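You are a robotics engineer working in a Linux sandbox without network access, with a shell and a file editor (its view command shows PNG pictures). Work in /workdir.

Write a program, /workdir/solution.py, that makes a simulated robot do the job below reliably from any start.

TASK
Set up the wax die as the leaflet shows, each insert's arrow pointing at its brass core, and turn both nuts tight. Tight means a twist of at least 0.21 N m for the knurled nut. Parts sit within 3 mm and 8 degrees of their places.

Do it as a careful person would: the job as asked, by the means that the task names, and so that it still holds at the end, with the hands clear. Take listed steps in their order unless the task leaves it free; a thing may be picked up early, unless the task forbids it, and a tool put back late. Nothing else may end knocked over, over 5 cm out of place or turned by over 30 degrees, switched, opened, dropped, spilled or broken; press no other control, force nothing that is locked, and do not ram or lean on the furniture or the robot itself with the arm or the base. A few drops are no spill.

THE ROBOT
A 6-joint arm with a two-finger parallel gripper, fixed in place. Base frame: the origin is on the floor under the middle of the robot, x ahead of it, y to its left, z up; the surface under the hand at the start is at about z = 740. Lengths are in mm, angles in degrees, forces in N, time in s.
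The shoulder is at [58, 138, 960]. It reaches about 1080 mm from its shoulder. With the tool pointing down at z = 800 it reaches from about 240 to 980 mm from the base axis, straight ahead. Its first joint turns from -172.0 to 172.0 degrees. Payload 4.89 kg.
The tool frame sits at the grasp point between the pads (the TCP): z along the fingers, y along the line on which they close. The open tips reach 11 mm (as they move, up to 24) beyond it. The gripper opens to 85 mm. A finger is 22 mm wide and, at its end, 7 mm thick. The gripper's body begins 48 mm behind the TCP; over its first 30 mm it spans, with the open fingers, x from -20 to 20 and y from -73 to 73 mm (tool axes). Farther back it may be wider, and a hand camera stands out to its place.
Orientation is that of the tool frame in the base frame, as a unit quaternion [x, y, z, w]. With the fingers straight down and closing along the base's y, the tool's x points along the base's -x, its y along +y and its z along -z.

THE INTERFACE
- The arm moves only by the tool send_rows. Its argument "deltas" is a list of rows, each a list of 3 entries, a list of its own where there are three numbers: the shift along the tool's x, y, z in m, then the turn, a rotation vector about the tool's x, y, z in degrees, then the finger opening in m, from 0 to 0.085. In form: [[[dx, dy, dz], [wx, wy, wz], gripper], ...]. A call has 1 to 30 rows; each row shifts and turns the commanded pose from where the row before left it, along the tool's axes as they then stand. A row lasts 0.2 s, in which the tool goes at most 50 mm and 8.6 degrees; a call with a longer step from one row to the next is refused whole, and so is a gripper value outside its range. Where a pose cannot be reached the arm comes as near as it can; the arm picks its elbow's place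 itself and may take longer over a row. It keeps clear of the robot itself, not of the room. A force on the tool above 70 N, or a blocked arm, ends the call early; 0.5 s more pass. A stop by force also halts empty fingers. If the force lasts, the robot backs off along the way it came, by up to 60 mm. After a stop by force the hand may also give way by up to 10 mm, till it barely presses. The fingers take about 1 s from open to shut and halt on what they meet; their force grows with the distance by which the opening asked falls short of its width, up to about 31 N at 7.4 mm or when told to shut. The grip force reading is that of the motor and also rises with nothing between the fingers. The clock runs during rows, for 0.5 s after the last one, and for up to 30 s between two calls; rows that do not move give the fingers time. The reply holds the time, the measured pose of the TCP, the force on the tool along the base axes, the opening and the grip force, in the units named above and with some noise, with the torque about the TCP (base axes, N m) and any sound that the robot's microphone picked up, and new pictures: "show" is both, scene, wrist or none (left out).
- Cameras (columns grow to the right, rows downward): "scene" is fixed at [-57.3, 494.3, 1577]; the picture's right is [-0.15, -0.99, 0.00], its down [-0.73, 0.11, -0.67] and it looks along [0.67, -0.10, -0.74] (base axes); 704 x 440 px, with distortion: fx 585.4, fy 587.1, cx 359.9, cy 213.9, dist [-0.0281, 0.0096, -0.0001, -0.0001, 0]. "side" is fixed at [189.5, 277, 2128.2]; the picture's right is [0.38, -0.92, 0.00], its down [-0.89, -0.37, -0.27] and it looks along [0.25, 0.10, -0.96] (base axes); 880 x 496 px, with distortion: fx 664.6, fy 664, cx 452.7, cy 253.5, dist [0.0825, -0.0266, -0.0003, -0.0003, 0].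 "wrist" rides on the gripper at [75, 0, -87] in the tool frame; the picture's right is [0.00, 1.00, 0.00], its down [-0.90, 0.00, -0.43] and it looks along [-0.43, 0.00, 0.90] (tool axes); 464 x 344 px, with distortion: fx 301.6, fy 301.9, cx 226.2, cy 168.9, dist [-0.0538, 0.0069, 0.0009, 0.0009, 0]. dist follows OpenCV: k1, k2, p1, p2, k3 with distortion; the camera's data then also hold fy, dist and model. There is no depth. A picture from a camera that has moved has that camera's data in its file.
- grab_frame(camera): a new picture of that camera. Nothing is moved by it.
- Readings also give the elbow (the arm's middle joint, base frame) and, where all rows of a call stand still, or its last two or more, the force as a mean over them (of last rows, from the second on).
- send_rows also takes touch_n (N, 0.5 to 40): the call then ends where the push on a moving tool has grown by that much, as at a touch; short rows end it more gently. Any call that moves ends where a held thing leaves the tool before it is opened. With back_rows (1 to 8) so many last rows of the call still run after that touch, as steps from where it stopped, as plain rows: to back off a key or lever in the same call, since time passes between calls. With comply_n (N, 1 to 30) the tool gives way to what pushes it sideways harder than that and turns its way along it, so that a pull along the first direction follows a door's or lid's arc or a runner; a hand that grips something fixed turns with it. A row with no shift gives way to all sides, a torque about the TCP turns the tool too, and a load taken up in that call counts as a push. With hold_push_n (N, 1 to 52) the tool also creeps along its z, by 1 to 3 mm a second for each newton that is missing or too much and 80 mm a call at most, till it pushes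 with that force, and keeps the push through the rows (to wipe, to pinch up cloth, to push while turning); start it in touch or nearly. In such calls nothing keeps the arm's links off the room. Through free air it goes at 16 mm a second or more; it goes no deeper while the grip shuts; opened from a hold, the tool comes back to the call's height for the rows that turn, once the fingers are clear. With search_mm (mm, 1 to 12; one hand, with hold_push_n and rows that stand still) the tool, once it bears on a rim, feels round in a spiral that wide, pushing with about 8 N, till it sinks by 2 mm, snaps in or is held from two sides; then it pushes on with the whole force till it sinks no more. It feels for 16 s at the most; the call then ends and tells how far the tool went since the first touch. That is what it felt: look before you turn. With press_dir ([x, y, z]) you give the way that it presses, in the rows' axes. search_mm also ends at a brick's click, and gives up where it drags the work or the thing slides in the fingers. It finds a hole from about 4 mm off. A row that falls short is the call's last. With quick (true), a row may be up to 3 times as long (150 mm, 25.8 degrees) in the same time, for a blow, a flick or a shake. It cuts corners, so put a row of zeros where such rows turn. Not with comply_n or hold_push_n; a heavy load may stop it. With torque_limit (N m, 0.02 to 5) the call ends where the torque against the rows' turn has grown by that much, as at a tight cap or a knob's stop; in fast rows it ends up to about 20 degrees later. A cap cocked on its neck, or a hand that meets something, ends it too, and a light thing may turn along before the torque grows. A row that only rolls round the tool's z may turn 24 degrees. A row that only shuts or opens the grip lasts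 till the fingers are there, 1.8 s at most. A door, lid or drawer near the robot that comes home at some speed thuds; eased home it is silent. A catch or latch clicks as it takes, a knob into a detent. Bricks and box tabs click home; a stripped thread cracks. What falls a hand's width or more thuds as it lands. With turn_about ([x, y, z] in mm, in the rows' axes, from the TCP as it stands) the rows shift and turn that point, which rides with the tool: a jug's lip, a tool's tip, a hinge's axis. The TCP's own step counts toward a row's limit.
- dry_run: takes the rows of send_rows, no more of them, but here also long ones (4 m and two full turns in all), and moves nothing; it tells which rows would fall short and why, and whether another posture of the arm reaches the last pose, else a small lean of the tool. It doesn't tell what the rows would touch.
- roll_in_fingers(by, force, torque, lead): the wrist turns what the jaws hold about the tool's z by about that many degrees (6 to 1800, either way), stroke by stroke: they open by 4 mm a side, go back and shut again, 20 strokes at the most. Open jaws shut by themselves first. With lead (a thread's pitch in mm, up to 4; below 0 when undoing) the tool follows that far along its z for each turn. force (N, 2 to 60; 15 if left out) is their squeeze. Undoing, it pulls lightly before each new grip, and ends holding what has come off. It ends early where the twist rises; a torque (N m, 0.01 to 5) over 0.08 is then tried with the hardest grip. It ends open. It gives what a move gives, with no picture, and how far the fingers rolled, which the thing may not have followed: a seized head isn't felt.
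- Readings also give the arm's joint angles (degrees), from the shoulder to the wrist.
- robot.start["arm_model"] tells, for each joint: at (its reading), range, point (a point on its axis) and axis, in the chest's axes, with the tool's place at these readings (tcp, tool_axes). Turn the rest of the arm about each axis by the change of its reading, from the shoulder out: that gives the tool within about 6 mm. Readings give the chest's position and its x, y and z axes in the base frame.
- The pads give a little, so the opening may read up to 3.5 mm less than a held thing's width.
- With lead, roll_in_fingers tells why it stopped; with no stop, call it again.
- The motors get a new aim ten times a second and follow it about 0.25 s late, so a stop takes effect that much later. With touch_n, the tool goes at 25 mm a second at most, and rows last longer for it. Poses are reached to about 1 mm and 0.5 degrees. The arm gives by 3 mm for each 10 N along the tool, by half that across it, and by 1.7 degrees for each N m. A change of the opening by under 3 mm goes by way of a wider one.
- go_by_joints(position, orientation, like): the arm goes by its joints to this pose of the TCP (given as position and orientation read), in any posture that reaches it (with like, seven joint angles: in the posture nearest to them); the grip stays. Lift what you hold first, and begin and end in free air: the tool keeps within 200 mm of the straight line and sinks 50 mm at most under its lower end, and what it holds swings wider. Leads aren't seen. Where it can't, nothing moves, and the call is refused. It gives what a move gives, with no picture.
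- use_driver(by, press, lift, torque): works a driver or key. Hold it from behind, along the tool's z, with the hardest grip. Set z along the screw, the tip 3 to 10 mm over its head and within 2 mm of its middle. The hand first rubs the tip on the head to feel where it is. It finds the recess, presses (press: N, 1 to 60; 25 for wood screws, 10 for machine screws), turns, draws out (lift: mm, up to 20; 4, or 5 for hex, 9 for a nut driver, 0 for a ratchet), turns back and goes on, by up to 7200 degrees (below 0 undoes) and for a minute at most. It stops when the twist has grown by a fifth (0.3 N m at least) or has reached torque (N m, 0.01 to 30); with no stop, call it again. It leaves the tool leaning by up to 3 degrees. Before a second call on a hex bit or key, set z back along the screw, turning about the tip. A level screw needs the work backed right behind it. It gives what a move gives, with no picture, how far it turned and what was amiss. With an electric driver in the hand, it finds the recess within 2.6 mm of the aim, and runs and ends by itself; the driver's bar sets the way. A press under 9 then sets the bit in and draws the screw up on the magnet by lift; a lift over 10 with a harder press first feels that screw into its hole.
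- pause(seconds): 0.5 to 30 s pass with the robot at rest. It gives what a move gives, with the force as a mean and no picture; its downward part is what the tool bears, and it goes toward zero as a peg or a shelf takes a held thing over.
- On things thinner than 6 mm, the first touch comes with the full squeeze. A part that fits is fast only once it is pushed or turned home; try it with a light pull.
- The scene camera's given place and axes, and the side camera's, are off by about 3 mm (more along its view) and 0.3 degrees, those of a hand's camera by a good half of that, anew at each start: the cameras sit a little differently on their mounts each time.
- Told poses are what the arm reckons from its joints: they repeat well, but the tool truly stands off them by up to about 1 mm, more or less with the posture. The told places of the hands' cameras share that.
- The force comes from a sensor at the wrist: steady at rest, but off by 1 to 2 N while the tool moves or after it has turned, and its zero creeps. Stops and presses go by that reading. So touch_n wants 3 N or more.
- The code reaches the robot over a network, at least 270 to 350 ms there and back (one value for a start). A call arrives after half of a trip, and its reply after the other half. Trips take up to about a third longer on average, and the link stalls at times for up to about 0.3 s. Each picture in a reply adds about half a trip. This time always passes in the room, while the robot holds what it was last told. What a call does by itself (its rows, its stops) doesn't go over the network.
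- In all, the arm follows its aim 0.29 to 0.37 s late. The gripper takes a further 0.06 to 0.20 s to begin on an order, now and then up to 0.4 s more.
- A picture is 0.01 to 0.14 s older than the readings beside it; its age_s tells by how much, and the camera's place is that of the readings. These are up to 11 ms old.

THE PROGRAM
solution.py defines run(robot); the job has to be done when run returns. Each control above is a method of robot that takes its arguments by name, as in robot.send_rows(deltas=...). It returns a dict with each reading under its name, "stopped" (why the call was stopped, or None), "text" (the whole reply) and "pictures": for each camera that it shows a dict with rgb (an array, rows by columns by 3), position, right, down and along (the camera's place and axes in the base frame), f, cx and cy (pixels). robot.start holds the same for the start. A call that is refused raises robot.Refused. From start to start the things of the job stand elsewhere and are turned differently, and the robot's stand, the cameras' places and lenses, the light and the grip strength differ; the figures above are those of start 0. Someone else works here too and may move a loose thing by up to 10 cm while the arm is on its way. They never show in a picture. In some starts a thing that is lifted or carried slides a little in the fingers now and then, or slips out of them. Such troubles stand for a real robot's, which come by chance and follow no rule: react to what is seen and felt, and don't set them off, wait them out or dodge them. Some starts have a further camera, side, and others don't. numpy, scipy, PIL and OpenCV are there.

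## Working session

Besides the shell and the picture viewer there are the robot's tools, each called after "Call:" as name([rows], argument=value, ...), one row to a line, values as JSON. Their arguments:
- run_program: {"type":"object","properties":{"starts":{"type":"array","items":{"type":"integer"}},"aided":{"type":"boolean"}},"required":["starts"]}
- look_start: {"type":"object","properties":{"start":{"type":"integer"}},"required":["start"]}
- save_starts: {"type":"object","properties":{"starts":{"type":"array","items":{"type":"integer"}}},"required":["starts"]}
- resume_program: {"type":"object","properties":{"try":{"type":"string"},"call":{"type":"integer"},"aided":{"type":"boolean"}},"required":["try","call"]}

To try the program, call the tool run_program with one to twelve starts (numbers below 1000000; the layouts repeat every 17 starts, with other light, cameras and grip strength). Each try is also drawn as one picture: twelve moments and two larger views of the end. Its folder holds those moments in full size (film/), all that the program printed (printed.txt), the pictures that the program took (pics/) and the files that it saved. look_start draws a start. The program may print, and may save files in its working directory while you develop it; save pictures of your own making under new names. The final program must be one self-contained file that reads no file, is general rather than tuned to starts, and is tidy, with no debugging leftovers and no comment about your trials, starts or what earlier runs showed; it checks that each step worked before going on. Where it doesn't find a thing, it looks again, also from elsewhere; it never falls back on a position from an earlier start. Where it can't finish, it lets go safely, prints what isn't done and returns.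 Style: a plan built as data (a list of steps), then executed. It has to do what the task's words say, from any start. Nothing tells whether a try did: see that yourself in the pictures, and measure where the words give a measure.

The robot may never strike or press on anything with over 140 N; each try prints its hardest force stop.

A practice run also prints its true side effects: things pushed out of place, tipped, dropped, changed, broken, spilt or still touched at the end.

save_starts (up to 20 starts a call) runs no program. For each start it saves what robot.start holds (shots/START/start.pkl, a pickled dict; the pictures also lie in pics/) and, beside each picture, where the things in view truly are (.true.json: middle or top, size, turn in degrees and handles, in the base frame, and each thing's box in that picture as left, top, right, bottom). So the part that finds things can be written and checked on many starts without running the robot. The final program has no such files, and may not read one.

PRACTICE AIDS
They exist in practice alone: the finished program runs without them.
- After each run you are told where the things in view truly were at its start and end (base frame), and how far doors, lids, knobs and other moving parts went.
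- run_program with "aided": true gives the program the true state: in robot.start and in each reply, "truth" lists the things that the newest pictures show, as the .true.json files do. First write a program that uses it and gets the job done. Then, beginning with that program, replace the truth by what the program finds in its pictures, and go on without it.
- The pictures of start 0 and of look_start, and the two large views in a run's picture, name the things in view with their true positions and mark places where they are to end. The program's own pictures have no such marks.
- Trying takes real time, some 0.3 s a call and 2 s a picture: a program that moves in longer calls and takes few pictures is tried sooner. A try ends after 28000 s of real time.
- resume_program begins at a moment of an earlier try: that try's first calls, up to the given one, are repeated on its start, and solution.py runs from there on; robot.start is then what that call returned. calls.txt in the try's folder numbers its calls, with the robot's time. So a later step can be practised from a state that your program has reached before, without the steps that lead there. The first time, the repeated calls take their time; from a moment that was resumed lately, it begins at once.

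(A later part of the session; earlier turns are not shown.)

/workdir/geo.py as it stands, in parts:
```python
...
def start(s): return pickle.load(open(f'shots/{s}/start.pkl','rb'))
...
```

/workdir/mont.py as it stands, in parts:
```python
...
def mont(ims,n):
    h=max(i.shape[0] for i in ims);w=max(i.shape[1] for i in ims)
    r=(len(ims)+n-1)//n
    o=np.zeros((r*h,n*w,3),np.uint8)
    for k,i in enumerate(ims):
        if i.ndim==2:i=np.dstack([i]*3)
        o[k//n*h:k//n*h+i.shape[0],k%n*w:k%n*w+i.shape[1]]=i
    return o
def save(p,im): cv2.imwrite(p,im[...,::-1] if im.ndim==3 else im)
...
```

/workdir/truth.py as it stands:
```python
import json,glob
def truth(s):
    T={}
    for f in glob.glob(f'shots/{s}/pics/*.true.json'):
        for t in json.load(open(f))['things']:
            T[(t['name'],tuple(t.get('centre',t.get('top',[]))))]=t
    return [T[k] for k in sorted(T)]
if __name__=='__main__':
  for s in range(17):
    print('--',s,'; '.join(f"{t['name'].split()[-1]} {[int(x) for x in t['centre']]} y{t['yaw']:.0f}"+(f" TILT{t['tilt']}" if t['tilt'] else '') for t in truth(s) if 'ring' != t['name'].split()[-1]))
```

View /workdir/v/a.png

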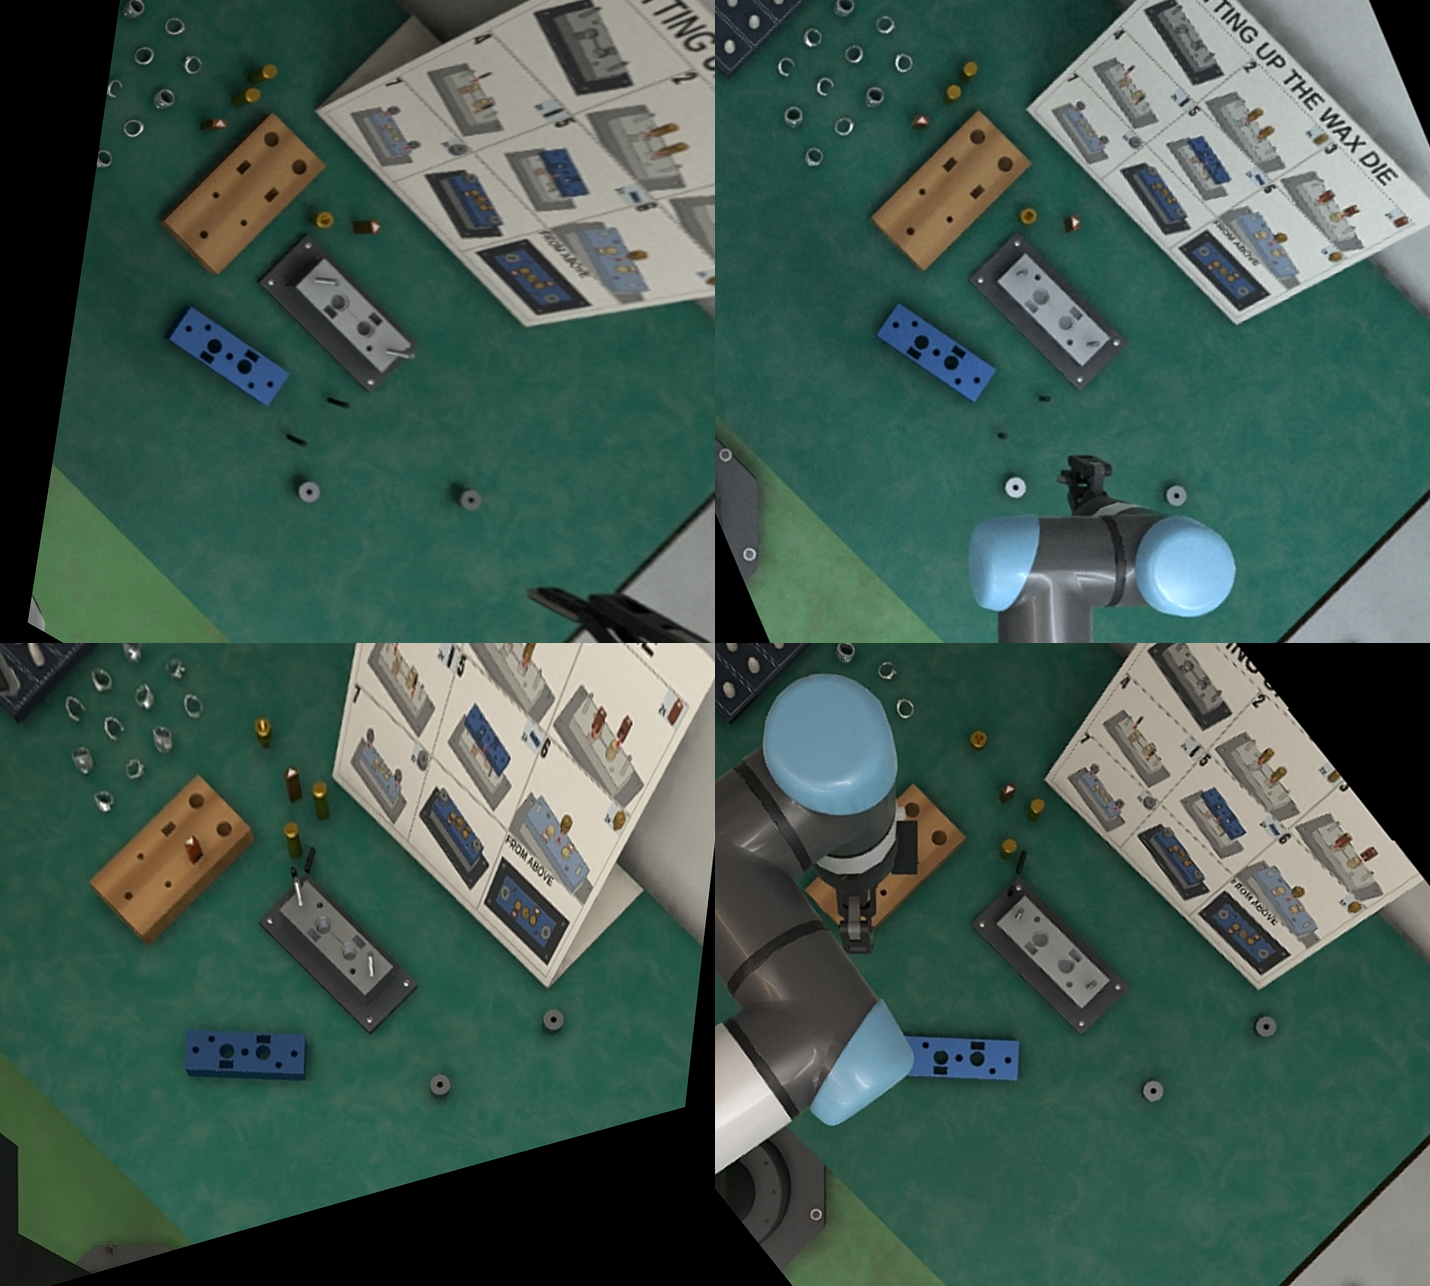

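```bash
cd /workdir; cat > solution.py <<'E'
import numpy as np, pickle
from scipy.spatial.transform import Rotation as Rot
def down(yaw,pitch=0):
    return Rot.from_euler('z',yaw,degrees=True)*Rot.from_euler('y',-pitch,degrees=True)*Rot.from_quat([0,1,0,0])
class Arm:
    def __init__(s,robot):
        s.r=robot; s.last=robot.start; s.p=np.array(s.last['position']); s.R=Rot.from_quat(s.last['orientation']); s.g=85
    def go(s,p,R=None,g=None,step=40,show=None,still=1,**kw):
        p=np.array(p,float); R=s.R if R is None else R
        if g is not None: s.g=g
        w=(s.R.inv()*R).as_rotvec(degrees=True)
        n=int(max(1,np.ceil(np.linalg.norm(p-s.p)/step),np.ceil(np.linalg.norm(w)/8)))
        rows=[];Rc=s.R
        for i in range(n):
            rows.append([list(Rc.inv().apply((p-s.p)/n)/1000),list(w/n),s.g/1000]); Rc=Rc*Rot.from_rotvec(w/n,degrees=True)
        rows+=[[[0,0,0],[0,0,0],s.g/1000]]*still
        if show: kw['show']=show
        s.last=s.r.send_rows(deltas=rows,**kw)
        s.p=p;s.R=R
        print('err',np.round(np.array(s.last['position'])-p,2),np.round((Rot.from_quat(s.last['orientation'])*R.inv()).as_rotvec(degrees=True),2),s.last['stopped'],s.last['time'],s.last['ft_force'],s.last['ft_torque'])
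        return s.last
    def look(s,t,d,yaw,pitch=0):
        R=down(yaw,pitch); a=R.apply([-0.43,0,0.903])
        p=np.array(t)-a*d-R.apply([75,0,-87])
        r=s.go(p,R,show='wrist',still=2); return r
def run(robot):
    a=Arm(robot); L=[]
    print([x for x in dir(robot) if not x.startswith('_')])
    c=np.array([787,572,872.]); u=np.array([.7,-.715,0]); v=np.array([.32,.315,.89])
    L.append(a.look(c,340,45,30))
    print(a.last['text']); print(a.last.get('truth'))
    for du,dv in [(-110,60),(100,60),(100,-30),(-110,-30)]:
        L.append(a.look(c+u*du+v*dv,190,45,30))
    a.go([600,380,950],down(45))
    L.append(a.look([620,394,770],260,45))
    L.append(a.look([620,394,770],175,45))
    L.append(a.look([620,394,770],175,-45))
    L.append(a.look([461,334,756],175,45))
    L.append(a.look([470,690,770],150,45))
    L.append(a.look([615,517,765],160,45))
    L.append(a.look([565,180,756],150,0))
    L.append(a.look([476,555,756],230,45))
    L.append(a.go(a.p,g=0,still=8,show='wrist'))
    print(a.last['text'])
    pickle.dump(L,open('ex0.pkl','wb'))
E
```

```text
(no output)
```

Call:
run_program(starts=[0], aided=true)

```text
start 0: the program ran to its end; ended at 46 s after 15 calls; force stops 0; side effects: none; picture: runs/003_start0/film.png
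truly, at the start (base frame, mm): ring core middle [504.0, 722.0, 757.0], turned -146.0 degrees; guide dowel middle [553.0, 219.0, 756.0], turned -144.0 degrees; head insert middle [438.0, 652.0, 756.0], turned 176.0 degrees; ring core middle [481.0, 690.0, 757.0], turned -31.0 degrees; guide dowel middle [610.0, 270.0, 756.0], turned -115.0 degrees; head insert middle [648.0, 512.0, 756.0], turned 101.0 degrees; upper die half middle [461.0, 334.0, 748.0], turned -34.0 degrees; nozzle bush middle [586.0, 522.0, 752.0], turned -120.0 degrees; knurled nut middle [571.0, 148.0, 748.0], turned 65.0 degrees; knurled nut middle [794.0, 136.0, 748.0], turned 61.0 degrees
truly, at the end (base frame, mm): ring core middle [504.0, 722.0, 757.0], turned -146.0 degrees; guide dowel middle [553.0, 219.0, 756.0], turned -144.0 degrees; head insert middle [438.0, 652.0, 756.0], turned 176.0 degrees; ring core middle [481.0, 690.0, 757.0], turned -31.0 degrees; guide dowel middle [610.0, 270.0, 756.0], turned -115.0 degrees; head insert middle [648.0, 512.0, 756.0], turned 101.0 degrees; upper die half middle [461.0, 334.0, 748.0], turned -34.0 degrees; nozzle bush middle [586.0, 522.0, 752.0], turned -120.0 degrees; knurled nut middle [571.0, 148.0, 748.0], turned 65.0 degrees; knurled nut middle [794.0, 136.0, 748.0], turned 61.0 degrees; parts block middle [481.0, 559.0, 749.0], turned -45.0 degrees; cast signet ring middle [335.0, 651.0, 743.0], turned 14.0 degrees; cast oval ring middle [376.0, 691.0, 746.0], turned -123.0 degrees; cast ribbed ring middle [292.0, 608.0, 744.0], turned -132.0 degrees; cast signet ring middle [416.0, 740.0, 743.0], turned 133.0 degrees; cast oval ring middle [263.0, 664.0, 746.0], turned -86.0 degrees
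34.0, 748.0], 'size': [164.0, 54.0, 16.0], 'yaw': -34.0, 'tilt': 0, 'foot_top_z': [740.0, 756.0]}, {'name': 'nozzle bush', 'centre': [586.0, 522.0, 752.0], 'size': [22.0, 22.0, 24.0], 'yaw': -120.0, 'tilt': 0, 'foot_top_z': [740.0, 764.0]}, {'name': 'knurled nut', 'centre': [571.0, 148.0, 748.0], 'size': [28.0, 28.0, 16.0], 'yaw': 65.0, 'tilt': 0, 'foot_top_z': [740.0, 756.0]}, {'name': 'knurled nut', 'centre': [794.0, 136.0, 748.0], 'size': [28.0, 28.0, 16.0], 'yaw': 61.0, 'tilt': 0, 'foot_top_z': [740.0, 756.0]}, {'name': 'leaflet', 'centre': [803.0, 591.0, 873.0], 'size': [420.0, 193.0, 265.0], 'yaw': -46.0, 'tilt': 0, 'foot_top_z': [740.0, 1005.0]}, {'name': 'parts block', 'centre': [481.0, 559.0, 749.0], 'size': [104.0, 210.0, 18.0], 'yaw': -45.0, 'tilt': 0, 'foot_top_z': [740.0, 758.0]}]
err [-0.3   0.15 -0.19] [ 0.    0.03 -0.09] None 5.6 [0.6, -1.2, 1.0] [0.06, 0.13, 0.04]
err [-0.2   0.7   0.31] [ 0.04 -0.07 -0.1 ] None 8.4 [0.1, -0.8, 0.6] [0.01, 0.05, -0.01]
err [-0.1   0.55  0.41] [-0.06 -0.11 -0.13] None 10.6 [1.8, -1.3, 1.0] [0.06, 0.31, 0.1]
err [ 0.6   0.6  -0.09] [-0.06 -0.11 -0.13] None 13.4 [1.0, -2.0, 0.3] [0.17, 0.15, 0.1]
err [0.6 0.  0.2] [ 0.11  0.04 -0.08] None 15.9 [0.3, 1.2, 1.0] [-0.18, 0.08, 0.01]
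err [-0.18  0.72 -0.38] [ 0.11  0.04 -0.08] None 17.6 [1.3, 1.2, 1.4] [-0.19, 0.21, 0.01]
err [ 0.78  0.68 -0.02] [ 0.11  0.04 -0.08] None 19.8 [0.0, 0.2, 0.9] [-0.05, 0.03, 0.0]
err [0.78 0.32 0.18] [-0.04 -0.11 -0.03] None 23.8 [0.0, -0.1, -0.3] [0.02, -0.05, 0.0]
err [ 0.08  0.28 -1.02] [ 0.24 -0.27 -0.08] None 27.9 [1.4, 1.1, 1.5] [-0.18, 0.23, 0.01]
err [ 0.28  0.08 -0.95] [ 0.19 -0.17 -0.08] None 31.5 [0.5, 0.9, 0.0] [-0.16, 0.1, 0.01]
err [ 0.92 -0.18 -0.18] [ 0.04 -0.11  0.03] None 34.3 [0.2, 1.4, 0.5] [-0.21, 0.07, 0.0]
err [ 0.9  -0.1  -0.65] [-0.11 -0.23  0.  ] None 37.8 [0.4, 0.4, 0.7] [-0.05, 0.04, 0.01]
err [ 0.8   0.2  -0.69] [-0.02 -0.26 -0.23] None 41.4 [0.7, 0.8, 0.9] [-0.12, 0.11, 0.01]
err [ 0.8   0.2  -0.69] [-0.02 -0.26 -0.23] None 45.6 [0.7, 1.1, 1.0] [-0.16, 0.1, 0.0]
time: 45.6
position: [459.9, 538.3, 876.0]
orientation: [-0.381, 0.925, -0.001, 0.002]
ft_force: [0.7, 1.1, 1.0]
mean force: [0.54, 0.73, 0.83]
ft_torque: [-0.16, 0.1, 0.0]
opening: 0.0
finger_force: 23.1
joint angles: [41.9, 31.5, 0.0, 90.0, 121.7, 90.2, -2.9]
elbow: [221.1, 153.9, 1322.0]
joints allow a turn about the tool's z of: [170.0, -170.0]
chest position: [-0.1, -0.0, 960.0]
chest axes: [[1.0, 0.0, 0.0], [0.0, 1.0, 0.0], [0.0, 0.0, 1.0]]
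```

```bash
cd /workdir; ls runs/003_start0 runs/003_start0/pics; cat runs/003_start0/calls.txt | cut -c1-200|head -5; head -c 1200 runs/003_start0/printed.txt; python3 -c "
from geo import *; from mont import *
L=pickle.load(open('runs/003_start0/ex0.pkl','rb'))
print(L[0].keys())
up=lambda i:cv2.resize(L[i]['pictures']['wrist']['rgb'][::-1,::-1],None,fx=1.9,fy=1.9,interpolation=cv2.INTER_CUBIC)
save('v/a.png',mont([up(i) for i in [1,2,4,3]],2))
up=lambda i:cv2.resize(L[i]['pictures']['wrist']['rgb'],None,fx=1.35,fy=1.35,interpolation=cv2.INTER_CUBIC)
save('v/b.png',mont([up(i) for i in range(5,14)],3))
"
```

```text
runs/003_start0:
calls.txt
ex0.pkl
film
film.png
pics
printed.txt
solution.py

runs/003_start0/pics:
000_scene.json
000_scene.png
000_side.json
000_side.png
000_wrist.json
000_wrist.png
001_wrist.json
001_wrist.png
002_wrist.json
002_wrist.png
004_wrist.json
004_wrist.png
005_wrist.json
005_wrist.png
006_wrist.json
006_wrist.png
009_wrist.json
009_wrist.png
010_wrist.json
010_wrist.png
012_wrist.json
012_wrist.png
013_wrist.json
013_wrist.png
015_wrist.json
015_wrist.png
016_wrist.json
016_wrist.png
018_wrist.json
018_wrist.png
019_wrist.json
019_wrist.png
021_wrist.json
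021_wrist.png
1 3.0 s send_rows
2 5.6 s send_rows
3 8.4 s send_rows
4 10.6 s send_rows
5 13.4 s send_rows
['Refused', 'start']
err [-0.21  0.29  0.36] [ 0.    0.03 -0.09] None 3.0 [1.5, -0.7, 0.9] [-0.01, 0.27, 0.06]
time: 3.0
position: [665.4, 450.9, 1027.3]
orientation: [-0.369, 0.893, 0.099, 0.239]
ft_force: [1.5, -0.7, 0.9]
mean force: [1.56, -0.53, 1.22]
ft_torque: [-0.01, 0.27, 0.06]
opening: 85.3
finger_force: 0.0
joint angles: [22.9, 24.2, 0.0, 89.6, 142.0, 79.3, -19.2]
elbow: [217.9, 74.0, 1347.8]
joints allow a turn about the tool's z of: [190.0, -150.0]
chest position: [-0.1, -0.0, 960.0]
chest axes: [[1.0, 0.0, 0.0], [0.0, 1.0, 0.0], [0.0, 0.0, 1.0]]
[{'name': 'ring core', 'centre': [504.0, 722.0, 757.0], 'size': [20.0, 20.0, 34.0], 'yaw': -146.0, 'tilt': 0, 'foot_top_z': [740.0, 774.0]}, {'name': 'guide dowel', 'centre': [553.0, 219.0, 756.0], 'size': [8.0, 8.0, 32.0], 'yaw': -144.0, 'tilt': 0, 'foot_top_z': [740.0, 772.0]}, {'name': 'head insert', 'centre': [438.0, 652.0, 756.0], 'size': [18.0, 10.0, 32.0], 'yaw': 176.0, 'tilt': 0, 'foot_top_z': [740.0, 772.0]}, {'name': 'ring core', 'centre': [481.0, 690.0, 757.0], 'size': [20.0, 20.0, 34.0], 'yaw': -31.0, 'tilt': 0, 'foot_top_z': [740.0, 774.0]}, {'name': 'guide dowel', 'centre': [610.0, 270.0, 756.0], 'size': [8.0, 8.0dict_keys(['stopped', 'text', 'time', 'position', 'orientation', 'ft_force', 'mean force', 'ft_torque', 'opening', 'finger_force', 'joint angles', 'elbow', "joints allow a turn about the tool's z of", 'chest position', 'chest axes', 'truth', 'pictures'])
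```

View /workdir/v/a.png

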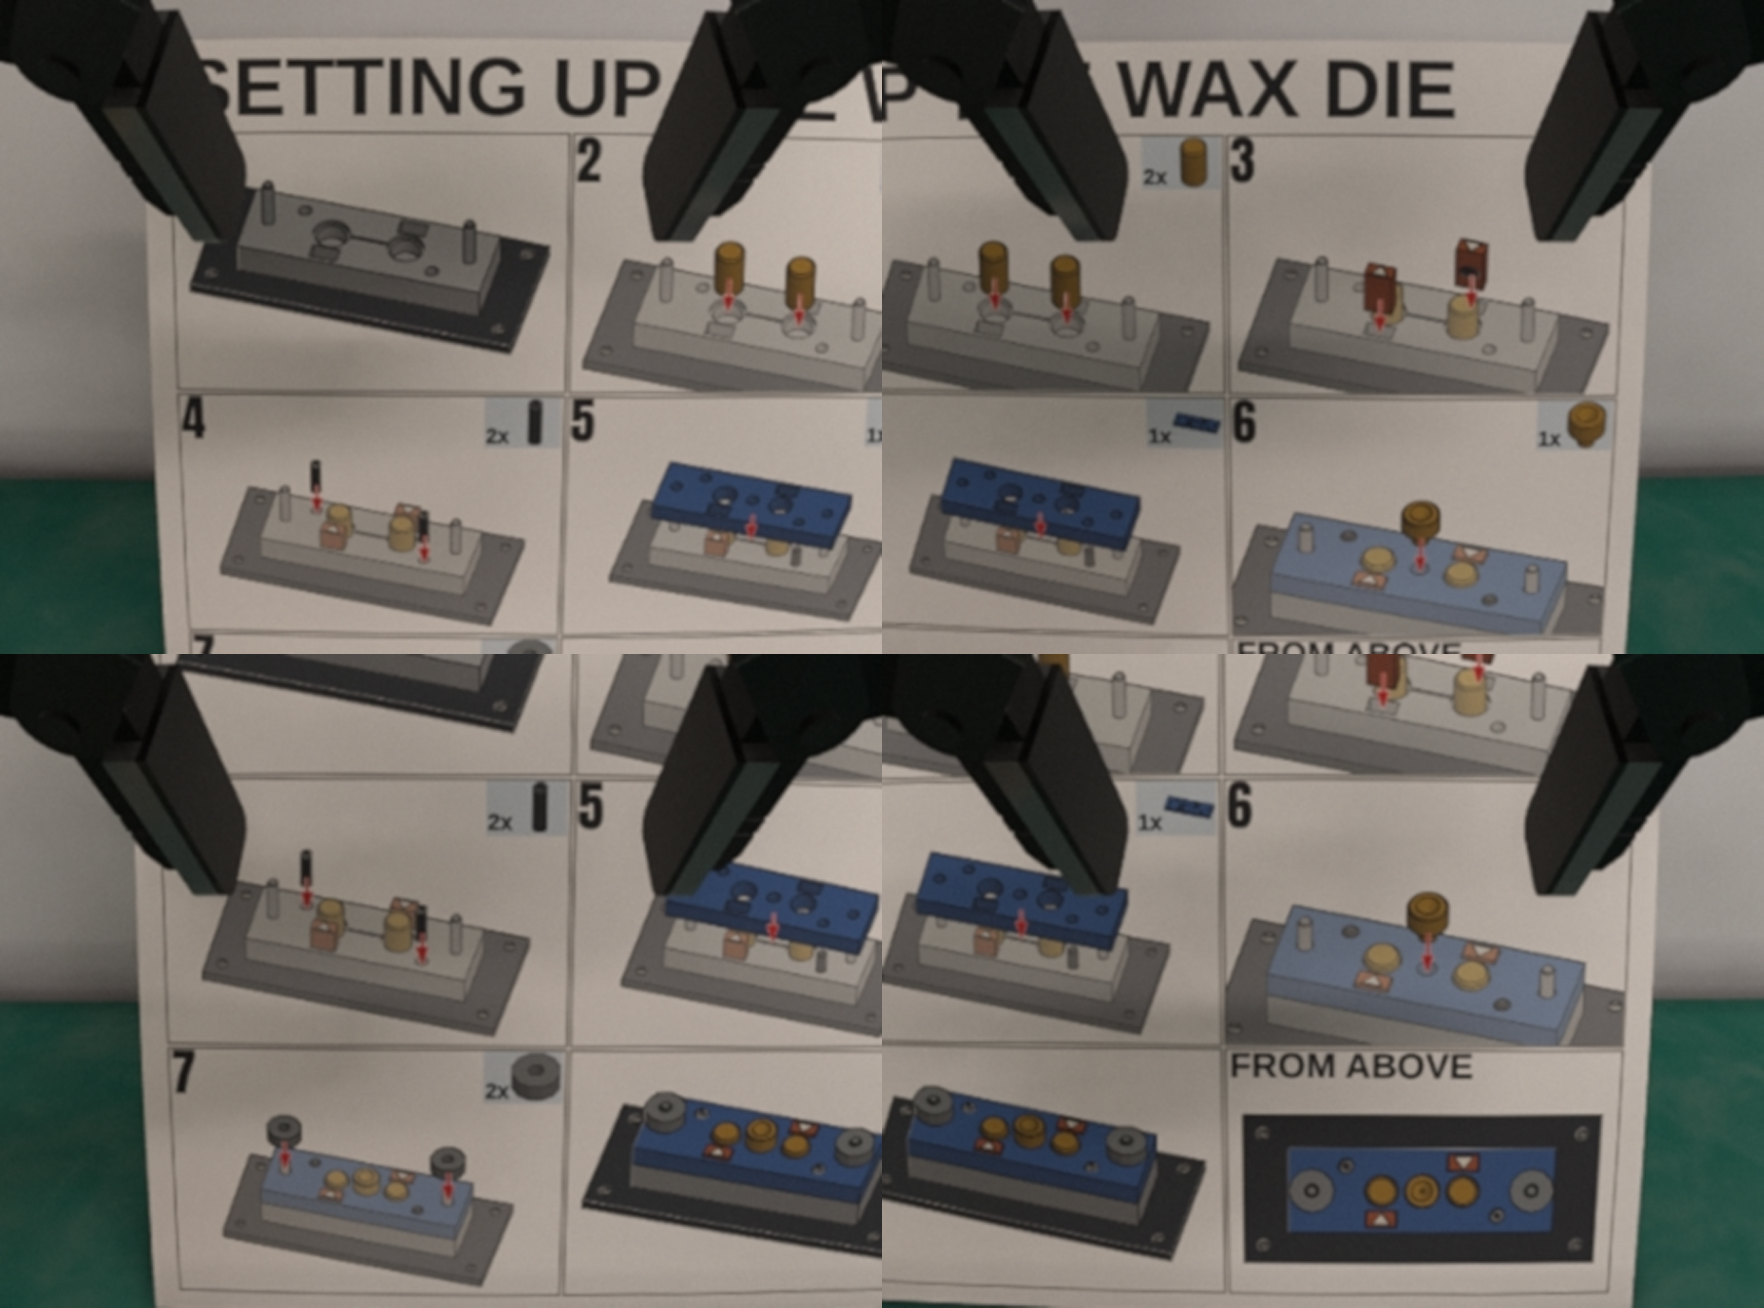

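View /workdir/v/b.png

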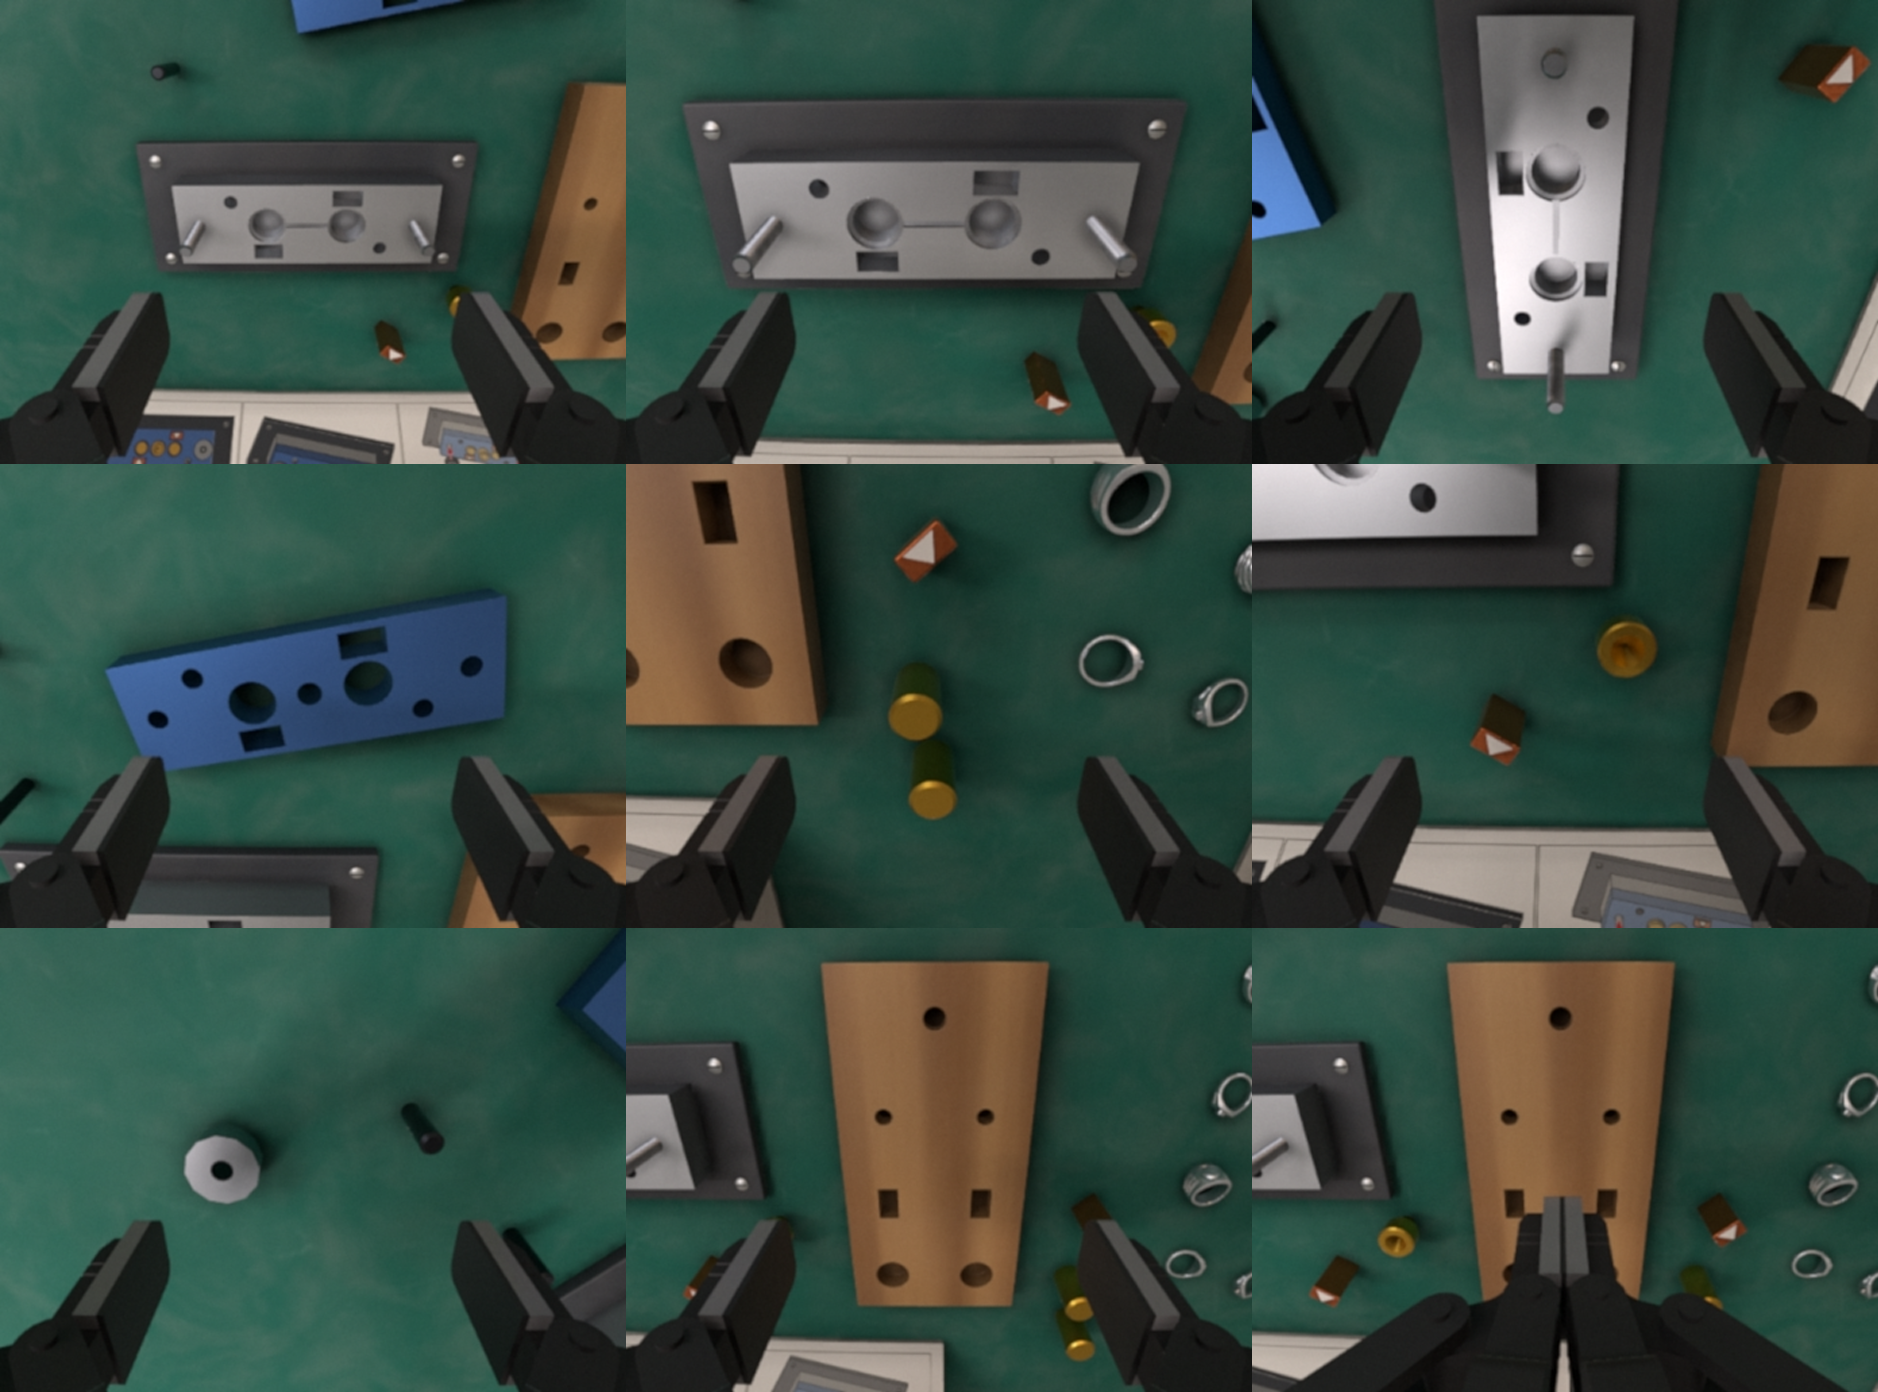

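View /workdir/runs/003_start0/film.png

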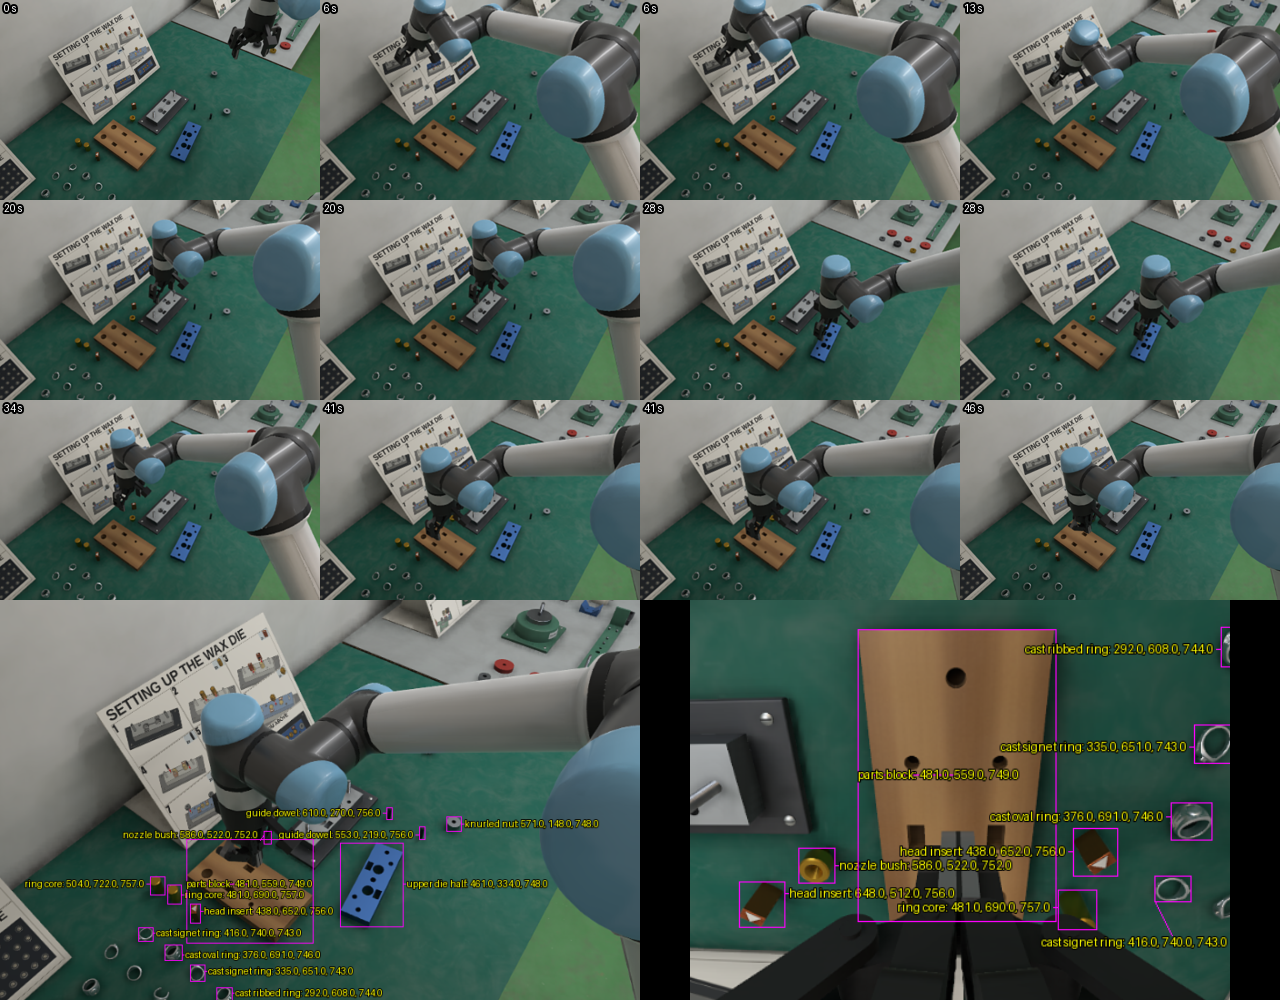

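Call:
save_starts(starts=[17,18,19,20,21,22,23,24,25,26,27,28,29,30,31,32,33,41,42,500007])

```text
shots/17: start.pkl, pics/000_scene.true.json, pics/000_wrist.true.json, pics/000_side.true.json
shots/18: start.pkl, pics/000_scene.true.json, pics/000_wrist.true.json, pics/000_side.true.json
shots/19: start.pkl, pics/000_scene.true.json, pics/000_wrist.true.json, pics/000_side.true.json
shots/20: start.pkl, pics/000_scene.true.json, pics/000_wrist.true.json, pics/000_side.true.json
shots/21: start.pkl, pics/000_scene.true.json, pics/000_wrist.true.json, pics/000_side.true.json
shots/22: start.pkl, pics/000_scene.true.json, pics/000_wrist.true.json, pics/000_side.true.json
shots/23: start.pkl, pics/000_scene.true.json, pics/000_wrist.true.json, pics/000_side.true.json
shots/24: start.pkl, pics/000_scene.true.json, pics/000_wrist.true.json, pics/000_side.true.json
shots/25: start.pkl, pics/000_scene.true.json, pics/000_wrist.true.json, pics/000_side.true.json
shots/26: start.pkl, pics/000_scene.true.json, pics/000_wrist.true.json, pics/000_side.true.json
shots/27: start.pkl, pics/000_scene.true.json, pics/000_wrist.true.json, pics/000_side.true.json
shots/28: start.pkl, pics/000_scene.true.json, pics/000_wrist.true.json, pics/000_side.true.json
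shots/29: start.pkl, pics/000_scene.true.json, pics/000_wrist.true.json, pics/000_side.true.json
shots/30: start.pkl, pics/000_scene.true.json, pics/000_wrist.true.json, pics/000_side.true.json
shots/31: start.pkl, pics/000_scene.true.json, pics/000_wrist.true.json, pics/000_side.true.json
shots/32: start.pkl, pics/000_scene.true.json, pics/000_wrist.true.json, pics/000_side.true.json
shots/33: start.pkl, pics/000_scene.true.json, pics/000_wrist.true.json, pics/000_side.true.json
shots/41: start.pkl, pics/000_scene.true.json, pics/000_wrist.true.json, pics/000_side.true.json
shots/42: start.pkl, pics/000_scene.true.json, pics/000_wrist.true.json, pics/000_side.true.json
shots/500007: start.pkl, pics/000_scene.true.json, pics/000_wrist.true.json, pics/000_side.true.json
```

```bash
cd /workdir; python3 -c "
from truth import *; from geo import *; from mont import *
for s in list(range(17,34))+[41,42,500007]:
    a={(t['name'],tuple(t['centre']),t['tilt']) for t in truth(s) if t['name'].split()[-1] not in('ring','block','leaflet')};b={(t['name'],tuple(t['centre']),t['tilt']) for t in truth(s%17) if t['name'].split()[-1] not in('ring','block','leaflet')}
    d=start(s); w=d['pictures']['wrist']; A=np.array(d['arm_model']['tool_axes'])
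    print(s,a-b,b-a,list(d['pictures']),np.round(A@(w['position']-d['position']),1),np.round(A@w['along'],4),w['cx'],w['cy'],w['dist'][0],d['position'],d['pictures']['scene']['position'])
save('v/a.png',mont([start(s)['pictures']['wrist']['rgb'] for s in range(17,33)],4))
"
```

```text
17 set() set() ['scene', 'wrist', 'side'] [ 74.2   0.8 -87.7] [-0.4302  0.      0.9028] 226.2 168.9 -0.0538 [240.9, 529.3, 1005.4] [ 591.  -276.8 1571.8]
18 set() set() ['scene', 'wrist', 'side'] [ 74.1   0.1 -87.6] [-4.306e-01  9.000e-04  9.025e-01] 226.2 168.9 -0.0538 [230.2, 416.8, 1069.9] [ 871.3 -408.3 1385.6]
19 set() set() ['scene', 'wrist', 'side'] [ 75.5   1.2 -87.5] [-0.4301 -0.      0.9028] 226.2 168.9 -0.0538 [520.3, 202.4, 1065.2] [  82.2  519.8 1590.9]
20 set() set() ['scene', 'wrist', 'side'] [ 75.3   1.4 -87.9] [-0.4297 -0.0012  0.903 ] 226.2 168.9 -0.0538 [537.5, 158.8, 1004.8] [-114.8  712.4 1371.4]
21 set() set() ['scene', 'wrist', 'side'] [ 76.1  -0.1 -87.9] [-0.4294 -0.0014  0.9031] 226.2 168.9 -0.0538 [195.4, 614.0, 1013.8] [ 853.9  -92.  1676.8]
22 {('ring core', (450.0, 759.0, 757.0), 0), ('ring core', (613.0, 601.0, 757.0), 0), ('upper die half', (827.0, 212.0, 748.0), 0), ('head insert', (529.0, 429.0, 756.0), 0)} {('ring core', (451.0, 759.0, 757.0), 0), ('upper die half', (827.0, 211.0, 748.0), 0), ('ring core', (613.0, 600.0, 757.0), 0), ('head insert', (530.0, 428.0, 756.0), 0)} ['scene', 'wrist', 'side'] [ 75.9   0.6 -87.8] [-4.312e-01  8.000e-04  9.022e-01] 226.2 168.9 -0.0538 [286.9, 396.4, 1031.0] [ 751.8 -315.9 1389.3]
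23 set() set() ['scene', 'wrist', 'side'] [ 75.3  -0.9 -87.8] [-0.431   0.0019  0.9024] 226.2 168.9 -0.0538 [134.9, 478.9, 1004.7] [ 789.5 -347.1 1543.4]
24 set() set() ['scene', 'wrist', 'side'] [ 74.6  -1.3 -87.8] [-4.314e-01 -7.000e-04  9.022e-01] 226.2 168.9 -0.0538 [284.9, 338.6, 1107.3] [ 616.5 -267.4 1631.1]
25 set() set() ['scene', 'wrist', 'side'] [ 76.1   0.  -87.2] [-0.4305  0.0012  0.9025] 226.2 168.9 -0.0538 [627.8, -23.9, 1063.7] [ 881.2 -269.  1566.2]
26 set() set() ['scene', 'wrist', 'side'] [ 74.3  -0.9 -87.6] [-4.304e-01 -2.000e-04  9.027e-01] 226.2 168.9 -0.0538 [247.8, 393.0, 1053.4] [ 856.9 -157.9 1561.7]
27 set() set() ['scene', 'wrist', 'side'] [ 74.6   1.3 -87.5] [-0.4299  0.0016  0.9029] 226.2 168.9 -0.0538 [245.4, 434.8, 1008.7] [ 827.4 -271.9 1642. ]
28 set() set() ['scene', 'wrist', 'side'] [ 74.4   0.8 -87.5] [-4.309e-01  1.000e-04  9.023e-01] 226.2 168.9 -0.0538 [558.6, -55.4, 1081.4] [ -96.3  569.9 1468.2]
29 set() set() ['scene', 'wrist', 'side'] [ 75.8   0.5 -87.3] [-4.305e-01  4.000e-04  9.026e-01] 226.2 168.9 -0.0538 [346.2, 381.1, 1028.1] [ 836.5 -151.2 1613.9]
30 {('knurled nut', (818.0, 226.0, 748.0), 0), ('head insert', (503.0, 645.0, 756.0), 0), ('nozzle bush', (557.0, 695.0, 752.0), 0), ('upper die half', (850.0, 462.0, 748.0), 0)} {('upper die half', (851.0, 462.0, 748.0), 0), ('head insert', (504.0, 645.0, 756.0), 0), ('nozzle bush', (558.0, 695.0, 752.0), 0), ('knurled nut', (819.0, 226.0, 748.0), 0)} ['scene', 'wrist', 'side'] [ 75.3   1.2 -87.8] [-4.317e-01  6.000e-04  9.020e-01] 226.2 168.9 -0.0538 [601.2, -105.2, 1009.0] [ 788.4 -190.4 1638. ]
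31 {('upper die half', (736.0, 280.0, 748.0), 0), ('guide dowel', (282.0, 395.0, 756.0), 0), ('knurled nut', (741.0, 81.0, 748.0), 0), ('head insert', (375.0, 615.0, 756.0), 0)} {('upper die half', (736.0, 281.0, 748.0), 0), ('head insert', (375.0, 616.0, 756.0), 0), ('guide dowel', (281.0, 395.0, 756.0), 0), ('knurled nut', (741.0, 82.0, 748.0), 0)} ['scene', 'wrist', 'side'] [ 76.2   0.3 -87.5] [-4.299e-01 -3.000e-04  9.029e-01] 226.2 168.9 -0.0538 [383.6, 254.7, 1034.9] [ 824.8 -282.5 1437.4]
32 {('head insert', (639.0, 624.0, 762.0), 0), ('guide dowel', (476.0, 666.0, 756.0), 0), ('ring core', (781.0, 665.0, 757.0), 0)} {('guide dowel', (476.0, 667.0, 756.0), 0), ('ring core', (780.0, 665.0, 757.0), 0), ('head insert', (638.0, 625.0, 762.0), 0)} ['scene', 'wrist', 'side'] [ 76.3   0.6 -87.7] [-4.307e-01 -9.000e-04  9.025e-01] 226.2 168.9 -0.0538 [140.5, 585.2, 1008.1] [ 796.5  -77.  1692. ]
33 set() set() ['scene', 'wrist', 'side'] [ 74.2  -1.1 -87.6] [-0.431  -0.0011  0.9023] 226.2 168.9 -0.0538 [515.9, 219.7, 1007.9] [ 275.6  412.7 1634.2]
41 set() set() ['scene', 'wrist', 'side'] [ 73.8   0.1 -87.7] [-4.326e-01  7.000e-04  9.016e-01] 226.2 168.9 -0.0538 [323.9, 498.4, 1025.8] [ 576.  -467.  1412.2]
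42 {('guide dowel', (747.0, 399.0, 764.0), 0), ('knurled nut', (947.0, 192.0, 748.0), 0), ('ring core', (691.0, 540.0, 763.0), 0), ('ring core', (596.0, 627.0, 757.0), 0), ('guide dowel', (756.0, 434.0, 756.0), 0)} {('guide dowel', (746.0, 400.0, 764.0), 0), ('ring core', (690.0, 540.0, 763.0), 0), ('guide dowel', (756.0, 435.0, 756.0), 0), ('knurled nut', (947.0, 193.0, 748.0), 0), ('ring core', (595.0, 628.0, 757.0), 0)} ['scene', 'wrist', 'side'] [ 74.    0.  -87.7] [-4.301e-01 -1.000e-04  9.027e-01] 226.2 168.9 -0.0538 [534.8, 167.5, 1040.2] [ -71.6  354.9 1355.8]
500007 set() set() ['scene', 'wrist', 'side'] [ 74.4  -1.2 -87.4] [-0.4307  0.0019  0.9024] 226.2 168.9 -0.0538 [628.5, 98.9, 1072.7] [  -5.5  576.  1575.4]
```

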